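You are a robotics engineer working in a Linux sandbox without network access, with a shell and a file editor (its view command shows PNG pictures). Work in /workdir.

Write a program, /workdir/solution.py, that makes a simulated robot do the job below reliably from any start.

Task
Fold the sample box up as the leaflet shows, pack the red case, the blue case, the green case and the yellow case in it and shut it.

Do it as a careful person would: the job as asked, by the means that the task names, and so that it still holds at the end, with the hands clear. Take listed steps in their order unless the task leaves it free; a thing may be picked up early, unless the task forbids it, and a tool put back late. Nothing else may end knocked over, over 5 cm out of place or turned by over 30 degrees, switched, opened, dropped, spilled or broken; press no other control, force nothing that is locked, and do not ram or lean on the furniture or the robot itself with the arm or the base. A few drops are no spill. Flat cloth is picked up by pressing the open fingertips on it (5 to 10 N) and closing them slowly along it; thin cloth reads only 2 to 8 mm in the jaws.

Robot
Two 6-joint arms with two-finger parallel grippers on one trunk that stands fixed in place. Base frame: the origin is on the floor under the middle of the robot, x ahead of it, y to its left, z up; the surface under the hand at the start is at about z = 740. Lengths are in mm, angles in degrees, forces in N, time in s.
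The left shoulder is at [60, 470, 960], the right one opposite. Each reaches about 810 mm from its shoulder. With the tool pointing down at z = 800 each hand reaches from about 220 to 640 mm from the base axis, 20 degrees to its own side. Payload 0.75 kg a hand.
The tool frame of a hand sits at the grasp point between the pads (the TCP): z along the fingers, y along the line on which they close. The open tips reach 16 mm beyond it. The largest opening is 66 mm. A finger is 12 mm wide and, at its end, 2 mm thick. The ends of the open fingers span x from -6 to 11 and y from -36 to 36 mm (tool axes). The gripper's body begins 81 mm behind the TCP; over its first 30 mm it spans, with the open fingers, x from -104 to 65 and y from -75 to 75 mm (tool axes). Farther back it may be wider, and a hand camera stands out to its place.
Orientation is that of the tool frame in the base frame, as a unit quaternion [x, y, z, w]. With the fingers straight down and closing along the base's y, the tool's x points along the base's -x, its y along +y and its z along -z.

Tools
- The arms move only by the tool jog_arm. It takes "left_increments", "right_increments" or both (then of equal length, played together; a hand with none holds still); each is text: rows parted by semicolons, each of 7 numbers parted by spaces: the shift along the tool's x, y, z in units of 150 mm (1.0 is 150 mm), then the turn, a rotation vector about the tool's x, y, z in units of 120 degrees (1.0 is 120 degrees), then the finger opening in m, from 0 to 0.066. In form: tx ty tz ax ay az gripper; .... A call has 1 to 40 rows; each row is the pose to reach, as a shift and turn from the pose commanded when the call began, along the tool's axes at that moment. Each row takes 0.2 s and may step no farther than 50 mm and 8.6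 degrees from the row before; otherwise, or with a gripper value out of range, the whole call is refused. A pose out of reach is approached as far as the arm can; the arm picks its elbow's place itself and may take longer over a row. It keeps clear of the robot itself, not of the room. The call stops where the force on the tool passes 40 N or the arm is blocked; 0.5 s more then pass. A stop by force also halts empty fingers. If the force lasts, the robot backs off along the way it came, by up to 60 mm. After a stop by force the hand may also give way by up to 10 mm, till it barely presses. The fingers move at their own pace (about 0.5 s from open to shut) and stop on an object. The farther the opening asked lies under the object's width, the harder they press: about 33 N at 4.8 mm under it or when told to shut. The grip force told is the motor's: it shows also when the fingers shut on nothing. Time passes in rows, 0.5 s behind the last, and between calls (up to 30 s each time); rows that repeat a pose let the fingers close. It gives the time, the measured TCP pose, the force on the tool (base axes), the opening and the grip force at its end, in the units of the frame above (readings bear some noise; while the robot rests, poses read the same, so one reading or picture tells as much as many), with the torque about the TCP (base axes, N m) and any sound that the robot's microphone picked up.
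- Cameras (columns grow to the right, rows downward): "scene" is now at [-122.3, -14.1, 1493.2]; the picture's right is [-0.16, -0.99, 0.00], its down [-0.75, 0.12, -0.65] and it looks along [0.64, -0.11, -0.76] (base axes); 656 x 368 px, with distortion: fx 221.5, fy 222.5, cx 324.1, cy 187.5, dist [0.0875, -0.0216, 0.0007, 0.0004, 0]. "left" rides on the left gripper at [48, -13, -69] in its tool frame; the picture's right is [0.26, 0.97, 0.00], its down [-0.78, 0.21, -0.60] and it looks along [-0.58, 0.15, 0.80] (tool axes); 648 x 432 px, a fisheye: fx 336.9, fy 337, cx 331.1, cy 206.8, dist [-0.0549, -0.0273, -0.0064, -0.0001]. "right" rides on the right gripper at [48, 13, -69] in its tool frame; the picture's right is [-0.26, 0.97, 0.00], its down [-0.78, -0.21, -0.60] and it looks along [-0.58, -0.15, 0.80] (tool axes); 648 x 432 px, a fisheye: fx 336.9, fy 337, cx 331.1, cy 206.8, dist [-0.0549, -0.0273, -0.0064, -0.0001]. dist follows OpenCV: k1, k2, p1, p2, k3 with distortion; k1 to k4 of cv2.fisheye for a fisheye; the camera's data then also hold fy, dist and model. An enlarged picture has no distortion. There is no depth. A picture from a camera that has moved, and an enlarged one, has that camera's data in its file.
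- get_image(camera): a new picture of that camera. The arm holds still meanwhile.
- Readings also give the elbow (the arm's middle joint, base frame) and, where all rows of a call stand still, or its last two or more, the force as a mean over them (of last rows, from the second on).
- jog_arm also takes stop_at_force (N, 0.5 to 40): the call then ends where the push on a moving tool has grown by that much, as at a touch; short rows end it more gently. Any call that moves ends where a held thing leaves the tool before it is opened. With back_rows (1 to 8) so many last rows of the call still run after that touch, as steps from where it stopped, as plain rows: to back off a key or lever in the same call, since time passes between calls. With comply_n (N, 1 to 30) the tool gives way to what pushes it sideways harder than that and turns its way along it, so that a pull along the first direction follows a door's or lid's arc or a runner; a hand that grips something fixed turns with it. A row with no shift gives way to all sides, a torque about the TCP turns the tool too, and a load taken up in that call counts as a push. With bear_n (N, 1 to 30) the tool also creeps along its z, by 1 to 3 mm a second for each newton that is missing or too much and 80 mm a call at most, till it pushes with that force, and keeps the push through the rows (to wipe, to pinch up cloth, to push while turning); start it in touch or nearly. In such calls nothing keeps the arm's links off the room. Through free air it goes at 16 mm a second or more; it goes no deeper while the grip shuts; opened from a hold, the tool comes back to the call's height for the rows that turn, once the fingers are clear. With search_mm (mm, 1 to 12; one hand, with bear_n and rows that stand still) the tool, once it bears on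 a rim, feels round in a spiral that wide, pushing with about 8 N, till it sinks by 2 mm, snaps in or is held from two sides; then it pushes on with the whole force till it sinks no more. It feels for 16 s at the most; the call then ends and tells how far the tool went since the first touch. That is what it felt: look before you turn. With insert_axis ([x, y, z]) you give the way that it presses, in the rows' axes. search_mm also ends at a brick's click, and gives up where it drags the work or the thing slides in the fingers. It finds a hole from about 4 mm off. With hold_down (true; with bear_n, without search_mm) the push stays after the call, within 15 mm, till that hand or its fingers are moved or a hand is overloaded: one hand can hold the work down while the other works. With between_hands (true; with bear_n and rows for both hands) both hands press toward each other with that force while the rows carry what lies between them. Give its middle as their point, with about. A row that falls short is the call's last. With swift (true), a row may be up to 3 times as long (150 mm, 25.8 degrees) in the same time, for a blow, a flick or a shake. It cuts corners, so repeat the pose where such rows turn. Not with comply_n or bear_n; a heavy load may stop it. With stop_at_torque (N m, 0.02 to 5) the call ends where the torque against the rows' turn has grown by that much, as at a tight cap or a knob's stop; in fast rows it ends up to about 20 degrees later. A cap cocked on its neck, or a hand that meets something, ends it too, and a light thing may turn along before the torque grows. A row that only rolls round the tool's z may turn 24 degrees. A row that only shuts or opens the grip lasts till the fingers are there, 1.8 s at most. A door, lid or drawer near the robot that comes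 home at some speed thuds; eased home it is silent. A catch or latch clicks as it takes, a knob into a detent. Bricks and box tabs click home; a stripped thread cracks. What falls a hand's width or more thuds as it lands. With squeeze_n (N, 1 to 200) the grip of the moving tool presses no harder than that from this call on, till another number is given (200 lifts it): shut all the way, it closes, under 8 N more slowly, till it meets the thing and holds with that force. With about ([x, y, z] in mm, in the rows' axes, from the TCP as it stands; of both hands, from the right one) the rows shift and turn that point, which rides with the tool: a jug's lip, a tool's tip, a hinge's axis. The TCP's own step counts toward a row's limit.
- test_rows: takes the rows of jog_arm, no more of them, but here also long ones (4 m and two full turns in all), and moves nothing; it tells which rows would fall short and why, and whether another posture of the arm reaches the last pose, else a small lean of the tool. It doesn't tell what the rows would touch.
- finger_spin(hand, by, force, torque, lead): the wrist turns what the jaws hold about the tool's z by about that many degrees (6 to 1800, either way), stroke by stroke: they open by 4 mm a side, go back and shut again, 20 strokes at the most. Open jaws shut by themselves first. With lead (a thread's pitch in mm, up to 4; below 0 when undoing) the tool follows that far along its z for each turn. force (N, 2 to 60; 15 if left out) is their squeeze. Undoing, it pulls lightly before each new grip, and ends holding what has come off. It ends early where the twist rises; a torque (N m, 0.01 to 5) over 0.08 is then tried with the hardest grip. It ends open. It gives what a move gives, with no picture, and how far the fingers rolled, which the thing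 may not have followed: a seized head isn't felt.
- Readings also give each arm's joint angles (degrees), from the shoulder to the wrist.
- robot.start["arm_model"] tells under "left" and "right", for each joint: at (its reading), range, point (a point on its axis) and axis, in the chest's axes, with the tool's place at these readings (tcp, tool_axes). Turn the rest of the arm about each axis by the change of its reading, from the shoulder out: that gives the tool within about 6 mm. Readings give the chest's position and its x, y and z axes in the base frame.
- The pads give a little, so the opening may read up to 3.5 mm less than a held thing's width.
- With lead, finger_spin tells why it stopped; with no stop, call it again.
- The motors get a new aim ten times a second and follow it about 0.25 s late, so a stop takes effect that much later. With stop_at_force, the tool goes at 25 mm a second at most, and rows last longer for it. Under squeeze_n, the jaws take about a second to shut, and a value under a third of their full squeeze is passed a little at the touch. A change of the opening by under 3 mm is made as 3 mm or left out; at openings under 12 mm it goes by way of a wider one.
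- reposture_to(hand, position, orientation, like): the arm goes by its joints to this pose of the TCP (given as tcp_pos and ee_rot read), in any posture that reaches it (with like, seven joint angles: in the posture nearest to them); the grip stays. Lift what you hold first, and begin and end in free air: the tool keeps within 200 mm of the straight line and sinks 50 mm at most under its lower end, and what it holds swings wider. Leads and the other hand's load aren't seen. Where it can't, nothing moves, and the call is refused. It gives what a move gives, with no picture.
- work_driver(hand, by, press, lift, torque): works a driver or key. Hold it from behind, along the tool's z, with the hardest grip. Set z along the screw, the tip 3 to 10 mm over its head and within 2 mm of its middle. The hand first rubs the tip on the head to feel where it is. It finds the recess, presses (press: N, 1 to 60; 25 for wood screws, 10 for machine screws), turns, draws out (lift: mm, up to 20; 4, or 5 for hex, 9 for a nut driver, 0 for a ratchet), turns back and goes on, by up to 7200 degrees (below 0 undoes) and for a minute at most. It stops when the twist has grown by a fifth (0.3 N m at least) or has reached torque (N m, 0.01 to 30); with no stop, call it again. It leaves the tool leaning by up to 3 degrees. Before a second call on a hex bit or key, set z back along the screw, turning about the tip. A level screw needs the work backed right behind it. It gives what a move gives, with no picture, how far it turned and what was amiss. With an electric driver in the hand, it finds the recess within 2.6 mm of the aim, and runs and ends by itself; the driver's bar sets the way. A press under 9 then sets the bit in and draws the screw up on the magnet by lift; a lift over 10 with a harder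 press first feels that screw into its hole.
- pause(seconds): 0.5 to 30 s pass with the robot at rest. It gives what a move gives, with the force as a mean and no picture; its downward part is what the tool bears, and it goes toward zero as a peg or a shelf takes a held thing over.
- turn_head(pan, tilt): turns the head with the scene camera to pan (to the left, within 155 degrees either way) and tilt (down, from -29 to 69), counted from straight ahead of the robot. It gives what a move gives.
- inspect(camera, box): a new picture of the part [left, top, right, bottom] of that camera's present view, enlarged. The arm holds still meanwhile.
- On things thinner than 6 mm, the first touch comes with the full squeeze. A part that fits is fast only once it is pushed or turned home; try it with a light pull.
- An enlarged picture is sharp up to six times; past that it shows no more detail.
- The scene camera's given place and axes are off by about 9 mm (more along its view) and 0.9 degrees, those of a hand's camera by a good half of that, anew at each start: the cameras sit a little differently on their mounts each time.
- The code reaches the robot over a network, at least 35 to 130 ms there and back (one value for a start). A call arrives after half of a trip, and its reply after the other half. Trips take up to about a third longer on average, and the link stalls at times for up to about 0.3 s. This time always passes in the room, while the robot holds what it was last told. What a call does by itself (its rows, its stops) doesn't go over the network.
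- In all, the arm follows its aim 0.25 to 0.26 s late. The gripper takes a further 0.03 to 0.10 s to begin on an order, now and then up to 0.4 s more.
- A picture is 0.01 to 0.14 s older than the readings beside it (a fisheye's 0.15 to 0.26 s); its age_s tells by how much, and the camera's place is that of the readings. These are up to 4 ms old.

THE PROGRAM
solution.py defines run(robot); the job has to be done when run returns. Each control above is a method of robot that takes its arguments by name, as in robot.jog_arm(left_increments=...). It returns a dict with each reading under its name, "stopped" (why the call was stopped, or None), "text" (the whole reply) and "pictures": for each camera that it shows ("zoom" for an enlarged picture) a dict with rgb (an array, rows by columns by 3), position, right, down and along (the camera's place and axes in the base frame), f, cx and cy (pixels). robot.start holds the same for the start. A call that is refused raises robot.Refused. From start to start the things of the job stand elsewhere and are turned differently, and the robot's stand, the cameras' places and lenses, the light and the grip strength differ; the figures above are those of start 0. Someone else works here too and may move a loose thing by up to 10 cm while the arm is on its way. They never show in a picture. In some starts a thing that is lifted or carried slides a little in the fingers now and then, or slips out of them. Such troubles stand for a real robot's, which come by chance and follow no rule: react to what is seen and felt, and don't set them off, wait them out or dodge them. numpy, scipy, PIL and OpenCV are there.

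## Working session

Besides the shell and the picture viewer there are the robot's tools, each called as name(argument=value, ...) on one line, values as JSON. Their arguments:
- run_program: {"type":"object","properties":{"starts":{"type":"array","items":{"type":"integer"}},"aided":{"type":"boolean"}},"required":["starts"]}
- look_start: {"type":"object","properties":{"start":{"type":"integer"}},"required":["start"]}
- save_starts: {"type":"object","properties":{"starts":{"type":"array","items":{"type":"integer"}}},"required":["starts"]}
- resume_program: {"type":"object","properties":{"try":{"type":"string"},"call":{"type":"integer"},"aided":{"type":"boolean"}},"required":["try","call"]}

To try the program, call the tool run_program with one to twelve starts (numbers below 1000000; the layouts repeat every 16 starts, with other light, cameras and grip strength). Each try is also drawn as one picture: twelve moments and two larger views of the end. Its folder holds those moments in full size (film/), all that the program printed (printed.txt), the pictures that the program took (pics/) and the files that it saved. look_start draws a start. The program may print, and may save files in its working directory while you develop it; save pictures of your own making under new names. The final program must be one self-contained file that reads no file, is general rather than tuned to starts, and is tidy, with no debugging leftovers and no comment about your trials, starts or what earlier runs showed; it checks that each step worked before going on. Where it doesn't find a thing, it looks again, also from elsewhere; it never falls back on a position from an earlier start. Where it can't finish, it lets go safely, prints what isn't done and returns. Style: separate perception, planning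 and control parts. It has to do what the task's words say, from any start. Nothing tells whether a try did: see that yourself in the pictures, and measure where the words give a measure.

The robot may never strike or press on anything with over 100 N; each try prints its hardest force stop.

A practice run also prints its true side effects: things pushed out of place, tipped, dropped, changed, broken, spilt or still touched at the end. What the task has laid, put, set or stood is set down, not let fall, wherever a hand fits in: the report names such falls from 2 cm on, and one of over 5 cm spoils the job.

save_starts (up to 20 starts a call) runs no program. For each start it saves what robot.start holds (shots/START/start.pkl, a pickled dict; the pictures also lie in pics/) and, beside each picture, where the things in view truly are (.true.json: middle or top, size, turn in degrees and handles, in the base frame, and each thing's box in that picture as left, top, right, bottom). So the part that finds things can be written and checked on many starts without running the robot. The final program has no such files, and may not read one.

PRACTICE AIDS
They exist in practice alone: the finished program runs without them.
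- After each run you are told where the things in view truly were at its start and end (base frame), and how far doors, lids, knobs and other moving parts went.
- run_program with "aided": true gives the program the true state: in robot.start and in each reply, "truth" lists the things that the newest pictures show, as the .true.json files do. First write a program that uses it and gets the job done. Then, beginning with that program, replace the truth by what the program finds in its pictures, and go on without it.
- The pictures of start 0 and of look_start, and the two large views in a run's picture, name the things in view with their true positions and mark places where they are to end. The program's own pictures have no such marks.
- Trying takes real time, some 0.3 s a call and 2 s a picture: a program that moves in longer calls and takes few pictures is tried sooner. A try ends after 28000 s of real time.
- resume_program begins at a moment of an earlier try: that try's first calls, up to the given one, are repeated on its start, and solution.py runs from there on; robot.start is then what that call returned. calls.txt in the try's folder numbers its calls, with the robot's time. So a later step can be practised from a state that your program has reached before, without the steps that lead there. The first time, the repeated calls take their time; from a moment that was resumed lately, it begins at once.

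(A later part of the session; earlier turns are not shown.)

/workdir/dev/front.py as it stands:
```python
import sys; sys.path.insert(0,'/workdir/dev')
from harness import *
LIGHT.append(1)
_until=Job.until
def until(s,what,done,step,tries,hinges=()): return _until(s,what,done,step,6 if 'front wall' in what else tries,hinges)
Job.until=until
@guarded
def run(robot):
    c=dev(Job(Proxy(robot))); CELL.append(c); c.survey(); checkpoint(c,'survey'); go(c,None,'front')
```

View /workdir/runs/145_start4003/film.png

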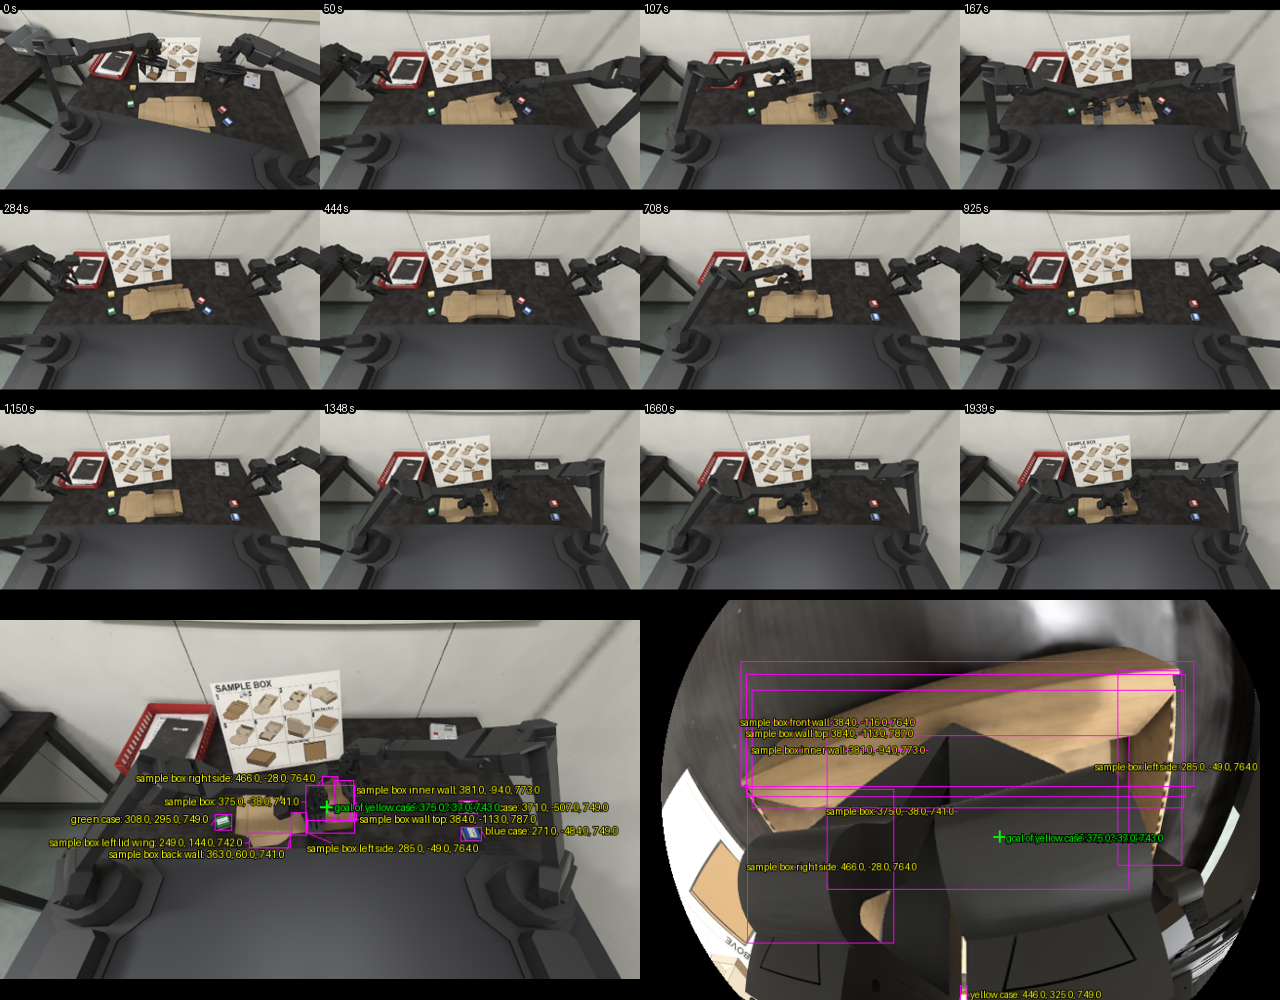

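```bash
cd /workdir; cat dev/harness.py; sed -n '/^class Motion/,$p' src/control.py; cp dev/front.py solution.py
```

```text
import sys, os, pickle, time, builtins, traceback
sys.path.insert(0,'/workdir/src')
from skills import *
np.set_printoptions(precision=1, suppress=True, linewidth=170)
OUT=open('out.txt','w')
def log(*a): builtins._print(*[round(float(v),2) if isinstance(v,(float,np.floating)) else v for v in a],file=OUT,flush=True)
if not hasattr(builtins,'_print'): builtins._print=builtins.print
builtins.print=log
TRUE={'front wall':'front','wall top':'top','inner wall':'inner','back wall':'back','lid':'lid','lid flap':'flap'}
for w,t in (('left','-'),('right','+')):
    TRUE.update({w+' side':'side'+t,w+' front ear':'front ear'+t,w+' back ear':'back ear'+t,w+' lid wing':'wing'+t})
class Proxy:
    def __init__(s,robot,n=0): s.r=robot; s.n=n; s.start=robot.start; s.Refused=robot.Refused; s.truth={}; s.fresh={}; s.note(robot.start); s.hist=[]
    def note(s,r):
        s.fresh={}
        for t in r.get('truth',[]): s.truth[t['name']]=t; s.fresh[t['name']]=t
    def __getattr__(s,k):
        f=getattr(s.r,k)
        def g(**kw):
            s.n+=1; r=f(**kw); s.note(r); return r
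        return g
    def angles(s): return {TRUE[n[11:]]:round(t['now'],1) for n,t in s.fresh.items() if n[11:] in TRUE and n.startswith('sample box')}
    def box(s):
        t=s.fresh.get('sample box'); return t and (t['centre'],t['yaw'],t['tilt'])
def checkpoint(c,name):
    r=c.robot; c.robot=c.motion.robot=None
    for p in [getattr(c,'overview',None),*c.estimate.lenses.values()]:
        if p: p['rgb']=np.zeros((*p['rgb'].shape[:2],0),'u1')
    pickle.dump((c,r.n),open(f'cp_{name}.pkl','wb')); c.robot=c.motion.robot=r
    if not name.isdigit(): log('CHECKPOINT',name,'call',r.n)
def restore(robot,path):
    c,n=pickle.load(open('/workdir/runs/'+path,'rb')); c.robot=c.motion.robot=Proxy(robot,n); CELL.append(c)
    c.estimate.__dict__.setdefault('lift',dict.fromkeys(SIDE,0.0))
    c.estimate.__dict__.setdefault('lenses',{h:robot.start['pictures'].get(h) for h in SIDE} if 'pictures' in robot.start else {})
    c.estimate.__dict__.setdefault('offsets',np.zeros(12))
    for h in c.hands.values(): h.__dict__.setdefault('touches',0)
    for k in ('searched','astray'): c.__dict__.setdefault(k,{})
    c.__dict__.setdefault('made',collections.Counter()); c.__dict__.setdefault('drawings',[])
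    return c
CELL=[]
def _expect(self,hinge,angle,spread):
    i=self.ANGLES.start+HINGES.index(hinge); self.reset(slice(i,i+1),angle,[spread])
Estimate.expect=_expect
SHOTS=[]
def shot(c,label='',cam='scene',pts=None):
    if cam=='scene': pic=c.zoom(c.corners() if pts is None else pts,8)
    else: pic=c.picture(cam)
    im=cv2.resize((255*(pic['rgb']/255)**.75).astype('u1'),(520,320),interpolation=cv2.INTER_AREA).copy(); cv2.putText(im,label,(5,18),0,.55,(255,255,0),2); SHOTS.append(im)
    S=SHOTS[-9:]; S=S+[im*0]*(-len(S)%3)
    cv2.imwrite('sheet.png',np.vstack([np.hstack(S[i:i+3]) for i in range(0,len(S),3)])[...,::-1])
def state(c,h,label=''):
    H=c.hands[h]; B=inverse(c.estimate.box)
    log(label,h,'tip',apply(B,H.tip),'goal',apply(B@H.goal,TIP),'F',B[:3,:3]@H.felt,'w',H.width,{k:v for k,v in c.robot.angles().items() if abs(v)>.25},c.robot.box())
def guarded(f):
    def run(robot):
        try: f(robot)
        except Exception: log(traceback.format_exc())
        if CELL: checkpoint(CELL[-1],'end')
    return run
def sync(c,label='',show=False):
    """box pose from the scene camera, hinge angles from the truth"""
    est=c.estimate
    pic=c.zoom(c.corners(),10)
    for n,t in c.robot.truth.items():
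        if n[11:] in TRUE and n.startswith('sample box'): est.expect(TRUE[n[11:]],t['now'],0.05)
    est.box_may_have_moved(8,3)
    r=est.see_box('scene',pic,c.solids(),(24,16,10,6,4,3,3))
    print('sync',label,int(r[0]),r[1],est.x[est.BOX],c.robot.box(),' '.join('%s:%d'%(k.replace('front ear','fe').replace('back ear','be'),round(v)) for k,v in est.angles.items() if abs(v)>1.6))
    if show: keep(pic,label)
    return est.box
def keep(pic,label):
    im=cv2.resize((255*(pic['rgb']/255)**.75).astype('u1'),(520,320),interpolation=cv2.INTER_AREA).copy(); cv2.putText(im,label,(5,18),0,.55,(255,255,0),2); SHOTS.append(im)
    S=SHOTS[-9:]; S=S+[im*0]*(-len(S)%3)
    cv2.imwrite('sheet.png',np.vstack([np.hstack(S[i:i+3]) for i in range(0,len(S),3)])[...,::-1])
def cheat(c):
    b=c.robot.truth['sample box']; c.estimate.reset(c.estimate.BOX,(b['centre'][0]+4,b['centre'][1]+1,b['yaw']),(3,3,1))
SERVO=[]
_take=Motion.take
def take(self,reply):
    _take(self,reply)
    for n,h in self.hands.items():
        if h.command is not None and not reply.get('stopped'): SERVO.append((n,h.command.copy(),h.read.copy(),h.felt.copy(),vec(*reply[n+'_moment']),vec(*reply[n+'_joint angles'])))
    return reply
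WATCH=[]
def peek(c,names):
    c.zoom(c.corners(names),2); A=c.robot.angles()
    return {n:A.get(n) for n in names} if len(names)<2 else [A.get(n) for n in names]+[c.robot.box() and c.robot.box()[0][:2]]
def note(c,stroke,run):
    H=c.hands[stroke.hand]; C=inverse(c.estimate.box@stroke.frame)
    print('  ',stroke.hand[0],run,'tip',apply(C,H.tip),'off',apply(C,H.tip)-apply(C@H.goal,TIP),'F',C[:3,:3]@H.felt,'w',H.width,c.motion.reply[stroke.hand+'_grasp_force'],c.motion.reply.get('heard') or '',peek(c,WATCH) if WATCH else '')
DATA=[]
LIGHT=[]
GROUPS=(['side+','front ear+','back ear+'],['front','top','inner'],['side-','front ear-','back ear-'],['back','lid','wing+','wing-','flap'])
def true_angles(c): return {TRUE[n[11:]]:t['now'] for n,t in c.robot.truth.items() if n[11:] in TRUE and n.startswith('sample box')}
def record(c,cam,pic,hinges,hand):
    est=c.estimate
    DATA.append(dict(cam=cam,n=c.robot.n,pic={k:v for k,v in pic.items() if k!='rgb'},hinges=hinges,hand=hand,x=est.x.copy(),cov=est.cov.copy(),solids=c.solids()+(c.drawings if cam=='scene' else []),
        angles=true_angles(c),box=c.robot.truth.get('sample box'),offsets=est.offsets.copy(),cases=dict(c.room.cases),tools={h.name:(h.read,h.width) for h in c.hands.values()}))
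    pickle.dump((DATA,est.mount,c.gains),open('data.pkl','wb'))
def short(A): return ' '.join('%s:%d'%(k.replace('front ear','fe').replace('back ear','be'),round(v)) for k,v in A.items() if abs(v)>1.6)
_view=Cell.view
def view(c,name,points):
    V=_view(c,name,points); record(c,name,V.whole,*getattr(c,'asked',((),False))); return V
_init=View.__init__
def vinit(s,name,picture,*a): _init(s,name,picture,*a); s.whole=picture
View.__init__=vinit
def observe(c,*hinges,place_only=False):
    est=c.estimate; c.asked=(hinges,place_only)
    if hinges and not LIGHT:
        for names in GROUPS: c.zoom(c.corners(names),2)
    t0=time.process_time()
    Cell.observe(c,*hinges,place_only=place_only)
    if LIGHT and 'front' in hinges:
        for names in GROUPS[:3]: c.zoom(c.corners(names),2)
    if 'sample box' not in c.robot.truth: return
    b=c.robot.truth['sample box']; t=vec(*b['centre'][:2],b['yaw'])
    if not hasattr(c,'bias'): c.bias=est.x[est.BOX]-t
    A=true_angles(c); E=est.angles; d=est.x[est.BOX]-t-c.bias
    old=getattr(c,'said',{}); ch=[k for k,v in A.items() if (abs(v-E[k])>4 and (abs(v-old.get(k,(0,0))[0])>2.5 or abs(E[k]-old.get(k,(0,0))[1])>2.5)) or k in hinges or ('front' in hinges and ('side' in k or 'front ear' in k))]
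    if hinges or not place_only or np.abs(d*(1,1,2)).max()>3:
        print('aim ' if place_only else 'sync',c.robot.n,est.x[est.BOX].round(),'err',d,('tilt %.0f'%b['tilt'])*(b['tilt']>1),' '.join('%s:%.0f/%.0f'%(k.replace('front ear','fe').replace('back ear','be'),E[k],A[k]) for k in ch)); c.said={**old,**{k:(A[k],E[k]) for k in ch}}
    if len(c.parked())==2: checkpoint(c,str(c.robot.n))
def dev(c):
    c.__class__=Job; Job.note=note; Job.observe=observe; Job.view=view
    return c
def watch(*n): WATCH[:]=n
def go(c,first=None,last=None):
    names=[n for n,_ in c.steps()]
    for name,step in c.steps()[names.index(first) if first else 0:names.index(last)+1 if last else None]:
        print('==',name,'t',c.motion.reply['time_s']); step(); checkpoint(c,name.replace(' ','_'))
def again(c,task):
    """the worker and holder of a task that the hands are at"""
    def near(strokes,way): return min(strokes,key=lambda s:sum(gap_between(c.estimate.box@way(s).tool,c.hands[s.hand].goal)))
    h=near(task.holders,lambda s:s.runs['press'][-1])
    return min((s for s in task.workers if s.hand!=h.hand),key=lambda s:min(sum(gap_between(c.estimate.box@w.tool,c.hands[s.hand].goal)) for r in s.runs.values() for w in r)),h
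def each(c,w,run,**o):
    for k in range(len(w.runs[run])): c.do(w,run,part=slice(k,k+1),**o)
def restore_any(robot,name):
    import glob
    best=[]
    start=os.getcwd(); 
    for k,p in enumerate(sorted(glob.glob(f'/workdir/runs/*/cp_{name}.pkl'),reverse=True)[:14]):
        try: c,n=pickle.load(open(p,'rb'))
        except Exception: continue
        r=c.motion.reply
        best.append((0.01*k+abs(r['time_s']-robot.start['time_s'])+sum(np.abs(np.array(r[h+'_tcp_pos'])-robot.start[h+'_tcp_pos']).sum() for h in SIDE),p[14:]))
    best.sort(); log('restored',best[:2]); return restore(robot,best[0][1])
def adopt(robot,path,call):
    """an earlier checkpoint, brought up to a later moment at which both hands are parked"""
    c=dev(restore(robot,path)); c.robot.n=call; est=c.estimate
    for h in SIDE: c.hands[h].take(robot.start); c.motion.reposture(h,park_pose(h))
    c.motion.run({h:[Way(park_pose(h),66)] for h in SIDE})
    for names in GROUPS: c.zoom(c.corners(names),2)
    c.zoom(c.corners(),2)
    for n,a in true_angles(c).items(): est.expect(n,a,0.05)
    b=c.robot.truth['sample box']; est.x[est.BOX]=vec(*b['centre'][:2],b['yaw'])+c.bias
    c.observe(); return c
class Motion:
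    """Moves one or both hands through waypoints given as true poses."""

    def __init__(self, robot, estimate):
        self.robot = robot
        self.hands = {name: Hand(name, robot.start, estimate) for name in SIDE}
        self.clicks = 0

    def take(self, reply):
        for hand in self.hands.values():
            hand.take(reply)
        self.reply = reply
        self.clicks += (reply.get("heard") or "").count("click")
        return reply

    def pause(self, seconds):
        self.take(self.robot.pause(seconds=seconds))

    def command(self, tools, carrying=False):
        """Command poses outright, hand after hand; both hands anew if card slips from the fingers meanwhile."""
        for _ in range(5):
            for name, tool in tools.items():
                orientation = Rotation.from_matrix(tool[:3, :3]).as_quat().tolist()
                self.take(self.robot.reposture_to(hand=name, position=tool[:3, 3].tolist(), orientation=orientation))
                self.hands[name].command = tool
                if self.reply["stopped"]:
                    break
            else:
                return
            if carrying or SLIPPED not in self.reply["stopped"]:
                break
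            tools = {name: hand.command for name, hand in self.hands.items() if name not in tools and hand.command is not None} | tools
        self.halt(self.reply["stopped"])

    def halt(self, reason):
        for hand in self.hands.values():
            hand.slacken()
        raise Stopped(reason)

    def reposture(self, name, tool):
        self.command({name: tool})
        self.hands[name].goal, self.hands[name].force = self.hands[name].tool, np.zeros(3)

    def steps(self, paths):
        """Cut waypoints, played together, into rows of (pose, force, opening) for each hand."""
        last = {n: Way(self.hands[n].goal, self.hands[n].grip, self.hands[n].force) for n in paths}
        rows = {n: [] for n in paths}
        for ways in zip(*paths.values()):
            count = 1
            for name, way in zip(paths, ways):
                mm, degrees = gap_between(last[name].tool, way.tool)
                count = max(count, int(np.ceil(max(mm / way.pace, degrees / min(6.0, way.pace * 0.6)))))
            rest = max(way.rest for way in ways)
            for name, way in zip(paths, ways):
                a = last[name]
                grip = a.grip if way.grip is None else way.grip
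                for k in range(1, count + rest + 1):
                    f = min(k / count, 1.0)
                    tool = blend(a.tool @ pose(TIP), way.tool @ pose(TIP), f) @ pose(-TIP)
                    rows[name].append((tool, a.force + f * (way.force - a.force), a.grip + max(f, way.snap) * (grip - a.grip)))
                last[name] = Way(way.tool, grip, way.force)
        return rows

    def run(self, paths, free=False, carrying=False, **options):
        """paths: for each hand that moves, its waypoints. free: nothing is touched at their end."""
        rows = self.steps(paths)
        poses, grips = {}, {}
        for name, steps in rows.items():
            hand = self.hands[name]
            poses[name] = hand.commands([step[:2] for step in steps])
            grips[name] = [step[2] for step in steps]
            hand.goal, hand.force = steps[-1][:2]
        self.play(poses, grips, options, carrying)
        for name in paths if free else ():
            hand = self.hands[name]
            if (vec(*gap_between(hand.goal, hand.tool)) > (16, 4)).any():
                print("   RESYNC", name, gap_between(hand.goal, hand.tool))  # dev
                self.command({name: hand.command}, carrying)
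            hand.learn()

    def play(self, poses, grips, options, carrying=False):
        """Send commanded poses, with rows put in where a step would be too long. Card that slips from
        between the fingers ends a call and slackens both arms; the rest is then sent again."""
        todo = [{name: (poses[name][k], grips[name][k]) for name in poses} for k in range(len(next(iter(poses.values()))))]
        while todo:
            rows, last = [], {name: self.hands[name].command for name in poses}
            for step in todo:
                gaps = np.array([gap_between(last[name], step[name][0]) for name in poses])
                count = int(np.ceil(max((gaps / (45.0, 8.0)).max(), 1e-6)))
                rows += [{name: (blend(last[name], step[name][0], i / count), step[name][1]) for name in poses}
                         for i in range(1, count + 1)]
                last = {name: step[name][0] for name in poses}
            batch, texts = rows[:40], {}
            for name in poses:
                hand = self.hands[name]
                numbers = [np.r_[nudge_of(inverse(hand.command) @ row[name][0]) / ([150] * 3 + [120] * 3),
                                 np.clip(row[name][1], 0, WIDE_OPEN) / 1000] for row in batch]
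                texts[name + "_increments"] = ";".join(" ".join("%.6f" % v for v in row) for row in numbers)
                hand.command, hand.grip = batch[-1][name]
            stopped = self.take(self.robot.jog_arm(**texts, **options))["stopped"]
            if "out of reach" in self.reply["text"]:
                stopped = "a pose was out of reach"
                print([l for l in self.reply["text"].split("\n") if "out of reach" in l])  # dev
            todo = rows[40:]
            if stopped:
                if carrying or SLIPPED not in stopped:
                    self.halt(stopped)
                print("   (", stopped, ")")  # dev
                done = re.search(r"row (\d+)", stopped)
                done = int(done.group(1)) if done else len(batch)
                self.command({name: rows[done - 1][name][0] if name in poses else self.hands[name].command
                              for name in sorted(SIDE, key=lambda n: n in poses)})
                todo = rows[done:]

    def move(self, name, *ways, free=False, **options):
        self.run({name: list(ways)}, free, **options)

    def settle(self, name, tolerance=1.0, tries=4, **options):
        """Close in on the goal in free air."""
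        hand = self.hands[name]
        for _ in range(tries):
            if np.linalg.norm(hand.tip - apply(hand.goal, TIP)) < tolerance:
                break
            self.move(name, Way(hand.goal), free=True, **options)
```

run_program(starts=[4003,6005], aided=true)

```text
start 4003: the program ran to its end; ended at 1043 s after 541 calls; force stops 0; side effects: none; picture: runs/146_start4003/film.png
truly, at the start (base frame, mm): sample box middle [318.0, -70.0, 741.0], turned 12.0 degrees; red case middle [396.0, -299.0, 749.0], turned 48.0 degrees; sample box inside top [317.0, -68.0, 743.0], turned 12.0 degrees; blue case middle [315.0, -323.0, 749.0], turned -133.0 degrees; green case middle [308.0, 295.0, 749.0], turned 113.0 degrees; yellow case middle [446.0, 325.0, 749.0], turned 104.0 degrees; sample box right lid wing middle [377.0, 144.0, 741.0], turned to 0.0 degrees (shut 90.0, open 0.0); sample box right back ear middle [408.0, 51.0, 741.0], turned to 0.0 degrees (shut 90.0, open 0.0); sample box lid middle [276.0, 119.0, 741.0], turned to 0.0 degrees (shut 90.0, open 0.0); sample box lid flap middle [257.0, 207.0, 741.0], turned to 0.0 degrees (shut 90.0, open 0.0); sample box back wall middle [296.0, 27.0, 741.0], turned to -0.0 degrees (shut 90.0, open 0.0); sample box front wall middle [339.0, -167.0, 741.0], turned to -0.0 degrees (shut 90.0, open 0.0); sample box wall top middle [345.0, -192.0, 741.0], turned to -0.0 degrees (shut 90.0, open 0.0); sample box leaflet middle [648.0, 114.0, 873.0], turned -78.0 degrees; sample box inner wall middle [350.0, -217.0, 741.0], turned to 0.0 degrees (shut 90.0, open 0.0); sample box left front ear middle [228.0, -194.0, 741.0], turned to -0.0 degrees (shut 90.0, open 0.0)
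truly, at the end (base frame, mm): sample box middle [367.0, -38.0, 741.0], turned 8.0 degrees; red case middle [368.0, -485.0, 749.0], turned 0.0 degrees; sample box inside top [367.0, -36.0, 743.0], turned 8.0 degrees; blue case middle [315.0, -323.0, 749.0], turned -133.0 degrees; green case middle [308.0, 295.0, 749.0], turned 113.0 degrees; yellow case middle [446.0, 325.0, 749.0], turned 104.0 degrees; sample box lid flap middle [327.0, 242.0, 742.0], turned to 0.2 degrees (shut 90.0, open 0.0); sample box lid middle [340.0, 153.0, 742.0], turned to -0.1 degrees (shut 90.0, open 0.0); sample box wall top middle [382.0, -143.0, 778.0], turned to 56.7 degrees (shut 90.0, open 0.0); sample box left lid wing middle [237.0, 141.0, 742.0], turned to 0.3 degrees (shut 90.0, open 0.0); sample box inner wall middle [379.0, -122.0, 789.0], turned to 54.8 degrees (shut 90.0, open 0.0); sample box right lid wing middle [443.0, 171.0, 742.0], turned to 0.4 degrees (shut 90.0, open 0.0); sample box left front ear middle [314.0, -123.0, 766.0], turned to 83.7 degrees (shut 90.0, open 0.0); sample box front wall middle [380.0, -129.0, 758.0], turned to 47.7 degrees (shut 90.0, open 0.0); sample box right front ear middle [443.0, -105.0, 766.0], turned to 82.7 degrees (shut 90.0, open 0.0); notebook middle [666.0, 540.0, 774.0], turned -95.0 degrees
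truly, parts that move: sample box right lid wing turns from 90 (shut) to 0 (open) degrees: 0 at the start, 0 to 0.6 on the way, 0.4 at the end; sample box right back ear turns from 90 (shut) to 0 (open) degrees: 0 at the start, -24.3 to 155.5 on the way, 83.6 at the end; sample box lid turns from 90 (shut) to 0 (open) degrees: 0 at the start, -0.1 to 0.2 on the way, -0.1 at the end; sample box lid flap turns from 90 (shut) to 0 (open) degrees: 0 at the start, 0 to 0.3 on the way, 0.2 at the end; sample box back wall turns from 90 (shut) to 0 (open) degrees: -0 at the start, -0.2 to 0.2 on the way, 0.1 at the end; sample box front wall turns from 90 (shut) to 0 (open) degrees: -0 at the start, -0.2 to 90.7 on the way, 47.7 at the end; sample box wall top turns from 90 (shut) to 0 (open) degrees: -0 at the start, -0 to 98 on the way, 56.7 at the end; sample box inner wall turns from 90 (shut) to 0 (open) degrees: 0 at the start, 0 to 112.5 on the way, 54.8 at the end

start 6005: the program ran to its end; ended at 1093 s after 604 calls; force stops 0; side effects: none; picture: runs/146_start6005/film.png
truly, at the start (base frame, mm): sample box middle [351.0, -156.0, 741.0], turned 32.0 degrees; red case middle [304.0, -405.0, 749.0], turned 62.0 degrees; sample box inside top [350.0, -155.0, 743.0], turned 32.0 degrees; blue case middle [624.0, -335.0, 749.0], turned 89.0 degrees; green case middle [291.0, 227.0, 749.0], turned -54.0 degrees; yellow case middle [491.0, 348.0, 749.0], turned -16.0 degrees; sample box right lid wing middle [336.0, 65.0, 741.0], turned to 0.0 degrees (shut 90.0, open 0.0); sample box right back ear middle [396.0, -13.0, 741.0], turned to 0.0 degrees (shut 90.0, open 0.0); sample box lid middle [249.0, 8.0, 741.0], turned to -0.0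 degrees (shut 90.0, open 0.0); sample box lid flap middle [202.0, 84.0, 741.0], turned to 0.0 degrees (shut 90.0, open 0.0); sample box back wall middle [299.0, -72.0, 741.0], turned to -0.0 degrees (shut 90.0, open 0.0); sample box right side middle [448.0, -96.0, 741.0], turned to 0.0 degrees (shut 90.0, open 0.0); sample box front wall middle [404.0, -241.0, 741.0], turned to -0.0 degrees (shut 90.0, open 0.0); sample box left front ear middle [308.0, -303.0, 741.0], turned to -0.0 degrees (shut 90.0, open 0.0); sample box wall top middle [417.0, -263.0, 741.0], turned to -0.0 degrees (shut 90.0, open 0.0); sample box left side middle [254.0, -217.0, 741.0], turned to 0.0 degrees (shut 90.0, open 0.0)
truly, at the end (base frame, mm): sample box middle [384.0, -14.0, 741.0], turned 14.0 degrees; red case middle [304.0, -405.0, 749.0], turned 62.0 degrees; sample box inside top [383.0, -12.0, 743.0], turned 14.0 degrees; blue case middle [624.0, -335.0, 749.0], turned 89.0 degrees; green case middle [380.0, 417.0, 749.0], turned 0.0 degrees; yellow case middle [491.0, 348.0, 749.0], turned -16.0 degrees; sample box lid flap middle [314.0, 261.0, 742.0], turned to 0.3 degrees (shut 90.0, open 0.0); sample box lid middle [336.0, 174.0, 742.0], turned to -0.0 degrees (shut 90.0, open 0.0); sample box right lid wing middle [436.0, 202.0, 742.0], turned to 0.4 degrees (shut 90.0, open 0.0); sample box left lid wing middle [235.0, 151.0, 742.0], turned to 0.4 degrees (shut 90.0, open 0.0); sample box wall top middle [409.0, -113.0, 780.0], turned to 57.0 degrees (shut 90.0, open 0.0); sample box left front ear middle [339.0, -104.0, 766.0], turned to 83.5 degrees (shut 90.0, open 0.0); sample box inner wall middle [403.0, -92.0, 789.0], turned to 55.7 degrees (shut 90.0,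 open 0.0); sample box front wall middle [406.0, -101.0, 759.0], turned to 52.3 degrees (shut 90.0, open 0.0); sample box back wall middle [359.0, 83.0, 742.0], turned to 0.0 degrees (shut 90.0, open 0.0); sample box right back ear middle [431.0, 77.0, 766.0], turned to 82.5 degrees (shut 90.0, open 0.0)
truly, parts that move: sample box right lid wing turns from 90 (shut) to 0 (open) degrees: 0 at the start, 0 to 0.6 on the way, 0.4 at the end; sample box right back ear turns from 90 (shut) to 0 (open) degrees: 0 at the start, -10.6 to 155.5 on the way, 82.5 at the end; sample box lid turns from 90 (shut) to 0 (open) degrees: -0 at the start, -0.3 to 0.5 on the way, -0 at the end; sample box lid flap turns from 90 (shut) to 0 (open) degrees: 0 at the start, 0 to 0.5 on the way, 0.3 at the end; sample box back wall turns from 90 (shut) to 0 (open) degrees: -0 at the start, -0.3 to 0.4 on the way, 0 at the end; sample box right side turns from 90 (shut) to 0 (open) degrees: 0 at the start, 0 to 141.1 on the way, 84.4 at the end; sample box front wall turns from 90 (shut) to 0 (open) degrees: -0 at the start, -0.2 to 90.6 on the way, 52.3 at the end; sample box left front ear turns from 90 (shut) to 0 (open) degrees: -0 at the start, -17.2 to 140.1 on the way, 83.5 at the end
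```

```bash
cd /workdir; cp built_143.py solution.py; for s in 4003 6005; do echo "#### $s"; sed -n '/^== front t/,$p' runs/146_start$s/out.txt | cut -c1-190 | head -75; done
```

```text
#### 4003
== front t 605.4
   r touch tip [23.7 -1.9  0.8] off [ 0.8 -1.9 -0.6] F [-1.9  0.1  8.6] w 65.8 0.1  
   r draw tip [23.4 -1.  -0. ] off [10.5 -1.  -1.5] F [10.1 -7.3 10.6] w 66.0 0.6  
   r draw tip [20.7 -0.4  0.1] off [ 7.8 -0.4 -1.4] F [ 7.3 -4.5 10.3] w 66.0 0.0  
   r draw tip [18.1 -0.   0.1] off [ 5.2 -0.  -1.4] F [11.9 -5.1 12.8] w 66.0 0.1  
   r draw tip [17.5  0.1  0.3] off [ 4.6  0.1 -1.2] F [10.1 -4.6  9. ] w 66.0 0.3  
   r draw tip [-1.6 -4.8  1.3] off [-14.6  -4.8  -0.1] F [ 1.4 -1.3  0.6] w 66.0 0.1  
   r press tip [16.1 -4.   0.3] off [ 0.2 -4.  -1.2] F [-2.  -0.1 24.6] w 65.0 0.1  
   r lift tip [16.5 -4.5  8.7] off [-1.2 -4.5 -0.4] F [ 7.1 -6.6 26.7] w 57.6 13.3  
   r tilt tip [11.1 -4.4 17. ] off [-0.3 -4.4  0.6] F [ 5.7 -6.9 27.8] w 53.5 9.5  
   r leave tip [23.4  1.  15.6] off [ 1.6  1.  -0. ] F [-1.6  2.6 -1.6] w 65.8 0.2  
sync 331 [368. -33.   6.] err [ 0.8 -0.5 -0.6]  front:-0/-0 top:8/5 inner:7/9 fe-:82/82 side-:83/83 fe+:81/80 side+:80/79
Measured: front -0, top 8, inner 7 degrees.
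   grip red right 40.1 [2.8 1.3 0.7] 0.0 0.0
   put 40.1 [-2.6 -0.9  0.1] [-1.3 -0.1  3.2]
sync 351 [368. -33.   6.] err [ 0.8 -0.5 -0.6]  
   l reach tip [ 9.5 -1.9  9. ] off [-0.3 -1.9  1.6] F [-0.5  1.6  0.4] w 35.8 0.1  
   l pinch tip [-0.4  0.1  8. ] off [-0.2  0.1  1.5] F [ 0.9 -0.7  0.9] w 2.2 20.4  
   l press tip [-0.2  0.1  7.6] off [-0.   0.1  3.7] F [-2.   3.6 21.3] w 2.2 20.0  
   r stand tip [-1.3  0.8 55.1] off [-1.6  0.8 -0.4] F [ 2.  -1.4  1.6] w 35.8 0.2  
   ( stopped in row 19 (right hand): the held thing left the tool; the commanded pose is now the measured one )
   r crease tip [-8.8 -1.4 33.7] off [-4.4 -1.4 -1. ] F [2.1 0.3 6.9] w 18.5 10.8  
   r back tip [42.6  1.1 56.1] off [0.6 1.1 0.8] F [-1.1  1.2 -1.4] w 38.9 0.1  
   l leave tip [ 4.   0.7 56.9] off [2.1 0.7 2. ] F [-0.2  0.  -0.7] w 20.2 0.0  
sync 385 [369. -33.   7.] err [ 1.  -1.1 -1. ]  front:50/50 top:65/56 inner:9/20 fe-:83/84 side-:86/86 fe+:83/83 side+:85/85
Measured: front 50, top 65, inner 9 degrees.
   l reach tip [12.  -0.8  8. ] off [ 2.1 -0.8  0.7] F [-2.1  2.5  1.5] w 35.0 0.1  
   l pinch tip [0.6 1.3 4.9] off [ 0.8  1.3 -1.6] F [ 1.3 -1.1 -0.2] w 2.2 20.1  
   l press tip [0.5 1.4 4.7] off [0.6 1.4 0.8] F [ 1.9 -2.5 17.7] w 2.2 19.8  
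   r stand tip [-14.2  -0.9  33.9] off [-0.5 -0.9 -4. ] F [ 4.  -1.7  0.9] w 50.9 3.9  
   r roll tip [-12.9  -1.8  14.8] off [-2.7 -1.8  1.1] F [ 9.8 -3.6  7.4] w 25.7 8.5  
   ( stopped in row 1 (right hand): the held thing left the tool; the commanded pose is now the measured one )
   r swing tip [-10.3  -1.6  13.9] off [-5.5 -1.6 -0.4] F [-3.4  3.1 -3.2] w 21.4 18.6  
   r pinch tip [-8.1 -1.3 15.5] off [-3.9 -1.3 -0.5] F [-3.7  3.3 -2.6] w 15.6 12.3  
   r again tip [-8.4 -1.  12.5] off [-4.2 -1.   0.5] F [-0.1 -0.1  9.1] w 17.3 20.0  
   r again tip [-8.1 -1.7 11.1] off [-3.9 -1.7 -0.9] F [ 0.4 -1.1  7.4] w 17.3 20.5  
   r drag tip [-7.3 -2.  11.2] off [-3.1 -2.  -0.8] F [-2.4 -0.6 17.8] w 17.3 10.4  
   r rock tip [-5.  -3.4 14.6] off [-0.8 -3.4 -1.4] F [ 7.  -6.4  7.1] w 19.7 19.8  
   ( stopped in row 4 (right hand): the held thing left the tool; the commanded pose is now the measured one )
   r rock tip [-2.5 -2.1 15.9] off [ 1.7 -2.1 -0.1] F [ 7.8 -7.   7.9] w 12.5 20.0  
   r leave tip [-3.2  0.3 62.6] off [1.  0.3 0.6] F [ 0.8  0.4 -1. ] w 27.8 0.1  
   l leave tip [ 2.4  0.6 54.9] off [ 0.5  0.6 -0. ] F [-0.4 -0.6 -1.1] w 20.2 0.0  
sync 422 [371. -33.   7.] err [ 1.6  0.  -0.4]  front:51/52 top:58/56 inner:58/59 fe-:87/84 side-:85/86 fe+:83/84 side+:87/86
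Measured: front 51, top 58, inner 58 degrees.
   l reach tip [8.3 1.1 3.3] off [-1.7  1.1 -3. ] F [0.6 0.  0.6] w 35.5 0.0  
   l pinch tip [-0.4  1.1  5.7] off [-0.3  1.1  0.3] F [ 2.2 -2.2  0.5] w 2.2 20.2  
   l press tip [-0.3  1.   4.5] off [-0.2  1.   1.7] F [-3.6  2.9 21.7] w 2.2 20.4  
   r stand tip [-7.9 -7.5 47.6] off [-2.4 -7.5 -3.2] F [ 3.1 -2.3  8.9] w 0.0 15.4  
   r press tip [-11.1  -7.5  45.2] off [-5.6 -7.5 -1.3] F [ 5.3 -1.4 19.7] w 0.0 15.8  
   r press tip [-11.2  -7.4  45.2] off [-5.7 -7.4 -1.3] F [ 4.8 -3.3 22.5] w 0.0 15.6  
   r press tip [-11.2  -7.4  45.1] off [-5.7 -7.4 -1.4] F [ 5.5 -2.3 22.5] w 0.0 15.8  
   r press tip [-11.2  -7.4  45. ] off [-5.7 -7.4 -1.5] F [ 4.8 -1.1 25.9] w 0.0 15.5  
   r press tip [-11.2  -7.4  44.9] off [-5.7 -7.4 -1.6] F [ 3.8 -0.9 25.5] w 0.0 15.8  
   r press tip [-11.2  -7.3  44.9] off [-5.7 -7.3 -1.6] F [ 4.8 -0.3 27.2] w 0.0 15.8  
   r press tip [-11.2  -7.3  44.9] off [-5.7 -7.3 -1.6] F [ 3.8 -0.8 29.2] w 0.0 16.0  
   r press tip [-11.2  -7.3  44.9] off [-5.7 -7.3 -1.6] F [ 4.4 -1.5 29.4] w 0.0 15.6  
   r press tip [-11.2  -7.3  44.9] off [-5.7 -7.3 -1.6] F [ 3.9 -1.3 34.1] w 0.0 15.8  
   r leave tip [44.9  0.9 64.2] off [1.4 0.9 1.8] F [-0.6  1.7 -1.8] w 0.0 15.4  
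   l leave tip [ 2.8 -0.2 53.9] off [ 0.9 -0.2  0.1] F [ 0.2  0.3 -2.3] w 20.2 0.0  
sync 462 [372. -34.   7.] err [ 0.8 -0.7 -0.2]  front:48/50 top:65/57 inner:42/50 fe-:86/84 side-:85/90 fe+:83/83 side+:85/85
Measured: front 48, top 65, inner 42 degrees.
   l reach tip [ 9.8 -1.2  7.3] off [-0.1 -1.2 -0. ] F [-1.2  1.   1.4] w 35.0 0.0  
   l pinch tip [-0.3 -0.2  8. ] off [-0.2 -0.2  1.5] F [ 2.7 -3.4  0.1] w 2.2 20.4  
   l press tip [-0.8  0.3  7.5] off [-0.7  0.3  3.6] F [-0.   1.9 20.8] w 2.2 20.0  
   r stand tip [-12.9  -1.7  31.4] off [ 1.1 -1.7 -2.6] F [ 5.5 -2.8  2.9] w 37.4 1.9  
   r roll tip [-11.8  -2.5  13.6] off [-1.6 -2.5 -0.1] F [ 4.1 -3.7  3.5] w 25.9 1.6  
   ( stopped in row 11 (right hand): the held thing left the tool; the commanded pose is now the measured one )
   r swing tip [-4.3 -2.  12.8] off [ 0.5 -2.  -1.5] F [-0.1  0.  -2.3] w 9.6 18.2  
   r pinch tip [-5.1 -1.7 14. ] off [-0.9 -1.7 -2. ] F [-3.2  2.5  0.6] w 8.4 19.8  
   r drag tip [-4.2 -1.7  8.8] off [-0.  -1.7 -3.2] F [-2.9  1.  13.6] w 8.9 9.2  
   r rock tip [-2.4  0.3 16.5] off [1.8 0.3 0.5] F [ 5.9 -2.9  6.6] w 12.2 19.7  
   r rock tip [-1.9 -1.3 14.8] off [ 2.3 -1.3 -1.2] F [ 6.3 -4.2  4.9] w 12.5 20.2  
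   r leave tip [-2.4  1.9 62.9] off [1.8 1.9 0.9] F [ 0.5 -0.8 -0.8] w 28.3 0.1  
   l leave tip [ 3.3 -0.9 57.9] off [ 1.5 -0.9  2.9] F [ 0.9 -2.1 -1.9] w 20.2 0.0  
sync 500 [373. -35.   8.] err [ 0.7 -0.8 -0.5]  front:52/52 top:60/54 inner:58/63 fe-:86/85 side-:87/87 fe+:85/85 side+:87/87
#### 6005
== front t 676.7
   r touch tip [24.1 -4.1  0.9] off [ 1.1 -4.1 -0.6] F [ 2.5 -1.9  7. ] w 66.0 0.1  
   r draw tip [16.7 -2.1  0.8] off [ 3.8 -2.1 -0.7] F [ 4.1 -3.3  6.9] w 66.0 0.1  
   r draw tip [11.7 -2.8  0.9] off [-1.2 -2.8 -0.5] F [ 2.9 -2.1  3.6] w 66.0 0.1  
   r press tip [13.1 -4.1  0.7] off [-2.9 -4.1 -0.7] F [-0.4  3.4 26.5] w 65.3 0.0  
   r lift tip [15.2 -4.3  8.5] off [-2.5 -4.3 -0.6] F [ 5.8 -4.2 24.6] w 55.4 14.6  
   r tilt tip [13.9 -4.3 16.1] off [ 2.5 -4.3 -0.3] F [ 6.7 -7.7 26.4] w 48.5 7.6  
   r leave tip [24.4  0.9 15.4] off [ 2.6  0.9 -0.2] F [-1.3  1.6 -1.9] w 65.5 0.1  
sync 418 [381. -21.  12.] err [ 0.5 -0.7 -0.1]  side+:76/76 front:-0/-0 fe-:83/82 top:1/8 side-:80/81 inner:10/2 fe+:82/81
Measured: front -0, top 1, inner 10 degrees.
   l reach tip [ 9.8 -1.2  7.8] off [-0.1 -1.2  0.4] F [-2.9  2.9  1. ] w 36.1 0.0  
   l pinch tip [-1.3 -0.5  7.4] off [-1.2 -0.5  1. ] F [ 0.1 -1.1 -0.1] w 2.1 19.8  
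   l press tip [-2.1 -0.5  7.1] off [-2.  -0.5  3.2] F [-1.4  1.7 21.1] w 2.1 19.9  
   r stand tip [-2.2  0.8 56.6] off [-2.5  0.8  1.1] F [ 2.4 -2.5  2.8] w 35.6 0.0  
   r crease tip [-9.1 -2.8 34.9] off [-4.7 -2.8  0.2] F [0.9 1.  7.6] w 17.7 10.0  
   r back tip [44.  -0.7 56.2] off [ 2.  -0.7  1. ] F [-1.1  2.2 -1.4] w 40.0 0.1  
   l leave tip [ 5.2  0.  56.3] off [3.3 0.  1.3] F [ 0.1  0.4 -1.2] w 20.0 0.0  
sync 446 [381. -17.  12.] err [1.5 0.5 0.1]  side+:83/83 front:50/50 fe-:83/83 top:62/44 side-:84/85 inner:16/36 fe+:81/82
Measured: front 50, top 62, inner 16 degrees.
   l reach tip [13.1  0.  11. ] off [3.2 0.  3.7] F [-1.6  1.4  0.3] w 35.4 0.1  
   l pinch tip [-2.1  1.   6.9] off [-2.   1.   0.4] F [ 1.9 -2.3  0.2] w 2.1 20.1  
   l press tip [-2.8  1.6  6.4] off [-2.7  1.6  2.5] F [-1.1 -1.2 18.4] w 2.1 20.2  
   r stand tip [-12.5   0.1  37.5] off [ 1.3  0.1 -0.4] F [ 2.4 -1.4  0.3] w 48.1 1.6  
   ( stopped in row 27 (right hand): the held thing left the tool; the commanded pose is now the measured one )
   r roll tip [-12.2  -0.7  16. ] off [-2.  -0.7  2.2] F [ 3.  -3.3  4. ] w 27.1 2.4  
   ( stopped in row 11 (right hand): the held thing left the tool; the commanded pose is now the measured one )
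   r swing tip [-4.3 -1.5 16. ] off [ 0.5 -1.5  1.7] F [-3.   1.4 -3.2] w 9.4 15.3  
   r pinch tip [-4.6 -1.4 15.7] off [-0.4 -1.4 -0.3] F [-3.2  4.  -0.2] w 8.5 13.3  
   r drag tip [-4.6 -2.4  7.7] off [-0.4 -2.4 -4.3] F [-3.6  4.2  9.7] w 9.0 9.4  
   r rock tip [-2.7 -3.9 15.9] off [ 1.5 -3.9 -0.1] F [ 6.8 -9.1  6.9] w 12.2 19.7  
   r rock tip [-2.7 -2.7 15. ] off [ 1.5 -2.7 -1. ] F [ 4.  -6.6  3.9] w 12.4 19.9  
   r leave tip [-2.7  1.7 65.8] off [1.5 1.7 3.8] F [ 0.1 -0.2 -0.8] w 27.8 0.1  
   l leave tip [ 7.   1.5 58.7] off [5.2 1.5 3.7] F [-0.1  0.2 -0.2] w 20.0 0.0  
sync 484 [380. -17.  13.] err [-0.7  0.5 -0.3]  side+:82/83 front:50/52 fe-:86/83 top:52/45 side-:84/85 inner:60/66 fe+:84/82
Measured: front 50, top 52, inner 60 degrees.
   l reach tip [ 8.9 -0.4  6.7] off [-1.  -0.4  0.4] F [ 0.6 -1.1  0.1] w 35.2 0.1  
   l pinch tip [-0.6  1.3  7.3] off [-0.5  1.3  1.9] F [ 0.8 -0.9 -0.1] w 2.1 19.9  
   l press tip [-0.7  1.1  6.6] off [-0.7  1.1  3.8] F [-1.6  3.3 21.4] w 2.1 19.9  
   r stand tip [-8.2 -7.1 49.1] off [-2.7 -7.1 -2.2] F [ 2.9 -0.7  9.9] w 0.0 14.1  
   r press tip [-11.9  -7.   47.9] off [-6.4 -7.   1.4] F [ 8.  -2.5 24. ] w 0.0 13.9  
   r press tip [-11.9  -7.   47.8] off [-6.4 -7.   1.3] F [ 6.5 -1.1 23.9] w 0.0 13.7  
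   r press tip [-11.8  -7.   47.8] off [-6.3 -7.   1.3] F [ 6.7 -3.7 25. ] w 0.0 13.9  
   r press tip [-11.9  -7.   47.7] off [-6.4 -7.   1.2] F [ 7.5 -3.5 25.9] w 0.0 13.9  
   r press tip [-11.9  -6.8  47.4] off [-6.4 -6.8  0.9] F [ 6.2 -1.7 32.8] w 0.0 13.8  
   r press tip [-11.8  -6.9  47.4] off [-6.3 -6.9  0.9] F [ 6.8 -2.  29.8] w 0.0 13.7  
   r press tip [-12.2  -6.8  47.1] off [-6.7 -6.8  0.6] F [ 5.8 -0.5 32.6] w 0.0 14.0  
   r press tip [-12.1  -6.9  47. ] off [-6.6 -6.9  0.5] F [ 5.  -1.7 35. ] w 0.0 14.1  
   r press tip [-13.7  -6.9  44.4] off [-8.2 -6.9 -2.1] F [ 3.3  1.1 28.3] w 0.0 14.2  
   r press tip [-13.8  -6.9  44.3] off [-8.3 -6.9 -2.2] F [ 2.9  2.7 33.8] w 0.0 13.8  
   r leave tip [45.3 -1.4 62.6] off [ 0.6 -1.4  0.5] F [-1.3  2.3 -1.6] w 0.0 14.2  
   l leave tip [ 5.8  1.6 54.2] off [3.8 1.6 0.3] F [-0.5  0.2 -1.6] w 20.0 0.0  
sync 523 [381. -16.  13.] err [ 0.2  0.3 -0.3]  side+:83/83 front:48/49 fe-:84/83 top:53/56 side-:84/90 inner:61/56 fe+:84/82
Measured: front 48, top 53, inner 61 degrees.
   l pinch tip [-1.8  0.9 13. ] off [-1.8  0.9 -2.3] F [ 1.  -0.9  2.6] w 2.3 19.9  
   l leave tip [ 1.6  1.9 56.3] off [1.7 1.9 1. ] F [-0.9 -0.4 -1.9] w 26.2 0.1  
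sync 536 [381. -18.  13.] err [ 0.2 -0.5 -0.3]  side+:82/83 top:44/56 inner:69/56
   l reach tip [10.9 -0.4  6.5] off [ 1.1 -0.4 -0.9] F [-1.   3.   1.4] w 36.1 0.1  
   l pinch tip [ 2.6 -0.8  8.6] off [ 2.8 -0.8  2.1] F [ 2.8 -2.9  0.3] w 2.1 20.5  
   l press tip [ 2.3 -0.5  7.4] off [ 2.4 -0.5  3.5] F [ 2.9 -2.4 21.2] w 2.3 20.1  
   r stand tip [-9.2 -1.5 36.8] off [ 3.7 -1.5  1.5] F [ 6.3 -5.1  7. ] w 34.3 2.2  
   r roll tip [-16.8   1.   38.4] off [-6.6  1.  24.6] F [ 11.5 -14.4  28.1] w 32.2 10.4  
   roll stuck
   r back tip [23.8  0.2 40.9] off [1.9 0.2 0.2] F [-0.4  0.6  1.1] w 52.0 0.1  
   l leave tip [ 3.   1.2 57.7] off [1.2 1.2 2.8] F [ 0.5 -0.5 -0.9] w 20.0 0.0  
sync 561 [385. -14.  14.] err [ 1.1 -0.1 -0.6]  side+:83/83 front:50/51 fe-:84/83 top:41/44 side-:84/85 inner:71/66 fe+:81/82
Measured: front 50, top 41, inner 71 degrees.
   l reach tip [8.6 0.7 3.7] off [-1.3  0.7 -2.6] F [-0.2 -0.6  0.6] w 35.2 0.1  
   l pinch tip [-1.2 -0.2  5.8] off [-1.1 -0.2  0.4] F [ 1.1 -1.4 -0.7] w 2.1 19.9  
   l press tip [-1.   0.1  5.1] off [-0.9  0.1  2.3] F [ 2.5 -5.9 18.2] w 2.1 20.0  
   r stand tip [-9.7 -7.8 48.7] off [-4.2 -7.8 -3.3] F [ 2.2 -0.7  8.9] w 0.0 14.3  
   r press tip [-12.2  -7.7  46.6] off [-6.7 -7.7  0.1] F [ 6.4 -3.6 22.3] w 0.0 14.6  
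   r press tip [-12.3  -7.7  46.6] off [-6.8 -7.7  0.1] F [ 5.5 -2.8 23.9] w 0.0 14.2  
   r press tip [-12.2  -7.7  46.6] off [-6.7 -7.7  0.1] F [ 5.5 -2.7 25. ] w 0.0 14.9  
   r press tip [-12.3  -7.7  46.5] off [-6.8 -7.7 -0. ] F [ 4.3  0.9 27.8] w 0.0 14.5  
   r press tip [-15.   -8.1  44.9] off [-9.5 -8.1 -1.6] F [ 2.3  1.6 22.3] w 0.0 14.5  
```

```bash
cd /workdir; cat dev/r6.py; ls runs/146_start4003 runs/146_start6005 | grep cp_ | tr '\n' ' '; echo; for f in runs/14[012]_start*/out.txt runs/13[6-9]_start*/out.txt; do echo $f $(grep -m1 ' l pinch tip' $f | awk '{print $(NF)}') $(grep -E 'click' $f | head -2 | awk '{print $2}' | tr '\n' ' '); done 2>/dev/null | head -50
```

```text
import sys,pickle,glob,os,time; sys.path.insert(0,'/workdir/src')
from skills import *
np.set_printoptions(precision=0,suppress=True,linewidth=150)
room=Room(np.full((len(MAP_X),len(MAP_Y)),200.),{})
task=roll_task()
box=on_table(371,3,-15)
W=task.margins(task.workers,box[None],room)[:,0]; H=task.margins(task.holders,box[None],room)[:,0]
print(W); print(H)
for w,mw in zip(task.workers,W):
    if mw<0: continue
    print('w',w.hand,w.cost,[round(float(joint_margin(w.hand,box@T))) for T,_ in w.keys])
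    for h,mh in zip(task.holders,H):
        if mh<0 or h.hand==w.hand: continue
        held = arm_points(h.hand, box @ h.runs["press"][-1].tool, 0)
        print('   ',h.hand,h.frame[:2,3],round(mh),round(task.apart(w,h),1),min(arms_apart(held, arm_points(w.hand, box @ T, o)) for T,o in w.keys))
for w in task.workers: print(w.hand,[round(float(joint_margin(w.hand,box@T))) for T,_ in w.keys])
cp_111.pkl cp_136.pkl cp_163.pkl cp_191.pkl cp_214.pkl cp_239.pkl cp_262.pkl cp_287.pkl cp_308.pkl cp_331.pkl cp_351.pkl cp_385.pkl cp_422.pkl cp_462.pkl cp_500.pkl cp_541.pkl cp_57.pkl cp_81.pkl cp_back_ear+.pkl cp_back_ear-.pkl cp_end.pkl cp_front_ear+.pkl cp_front_ear-.pkl cp_side+.pkl cp_side-.pkl cp_survey.pkl cp_117.pkl cp_138.pkl cp_164.pkl cp_186.pkl cp_213.pkl cp_233.pkl cp_269.pkl cp_301.pkl cp_324.pkl cp_349.pkl cp_376.pkl cp_395.pkl cp_418.pkl cp_446.pkl cp_484.pkl cp_52.pkl cp_523.pkl cp_536.pkl cp_561.pkl cp_604.pkl cp_82.pkl cp_back_ear+.pkl cp_back_ear-.pkl cp_end.pkl cp_front_ear+.pkl cp_front_ear-.pkl cp_side+.pkl cp_side-.pkl cp_survey.pkl 
runs/140_start99/out.txt 12.9 press
runs/141_start99/out.txt 13.0 drag
runs/142_start99/out.txt -55.0]] rock
runs/136_start101/out.txt 13.1 rock
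runs/136_start103/out.txt 26.7 drag
runs/136_start104/out.txt 10.8 drag
runs/136_start96/out.txt 15.6 drag
runs/136_start99/out.txt 13.4
runs/137_start99/out.txt 29.9
runs/138_start99/out.txt 30.0
runs/139_start99/out.txt 12.6 drag
```

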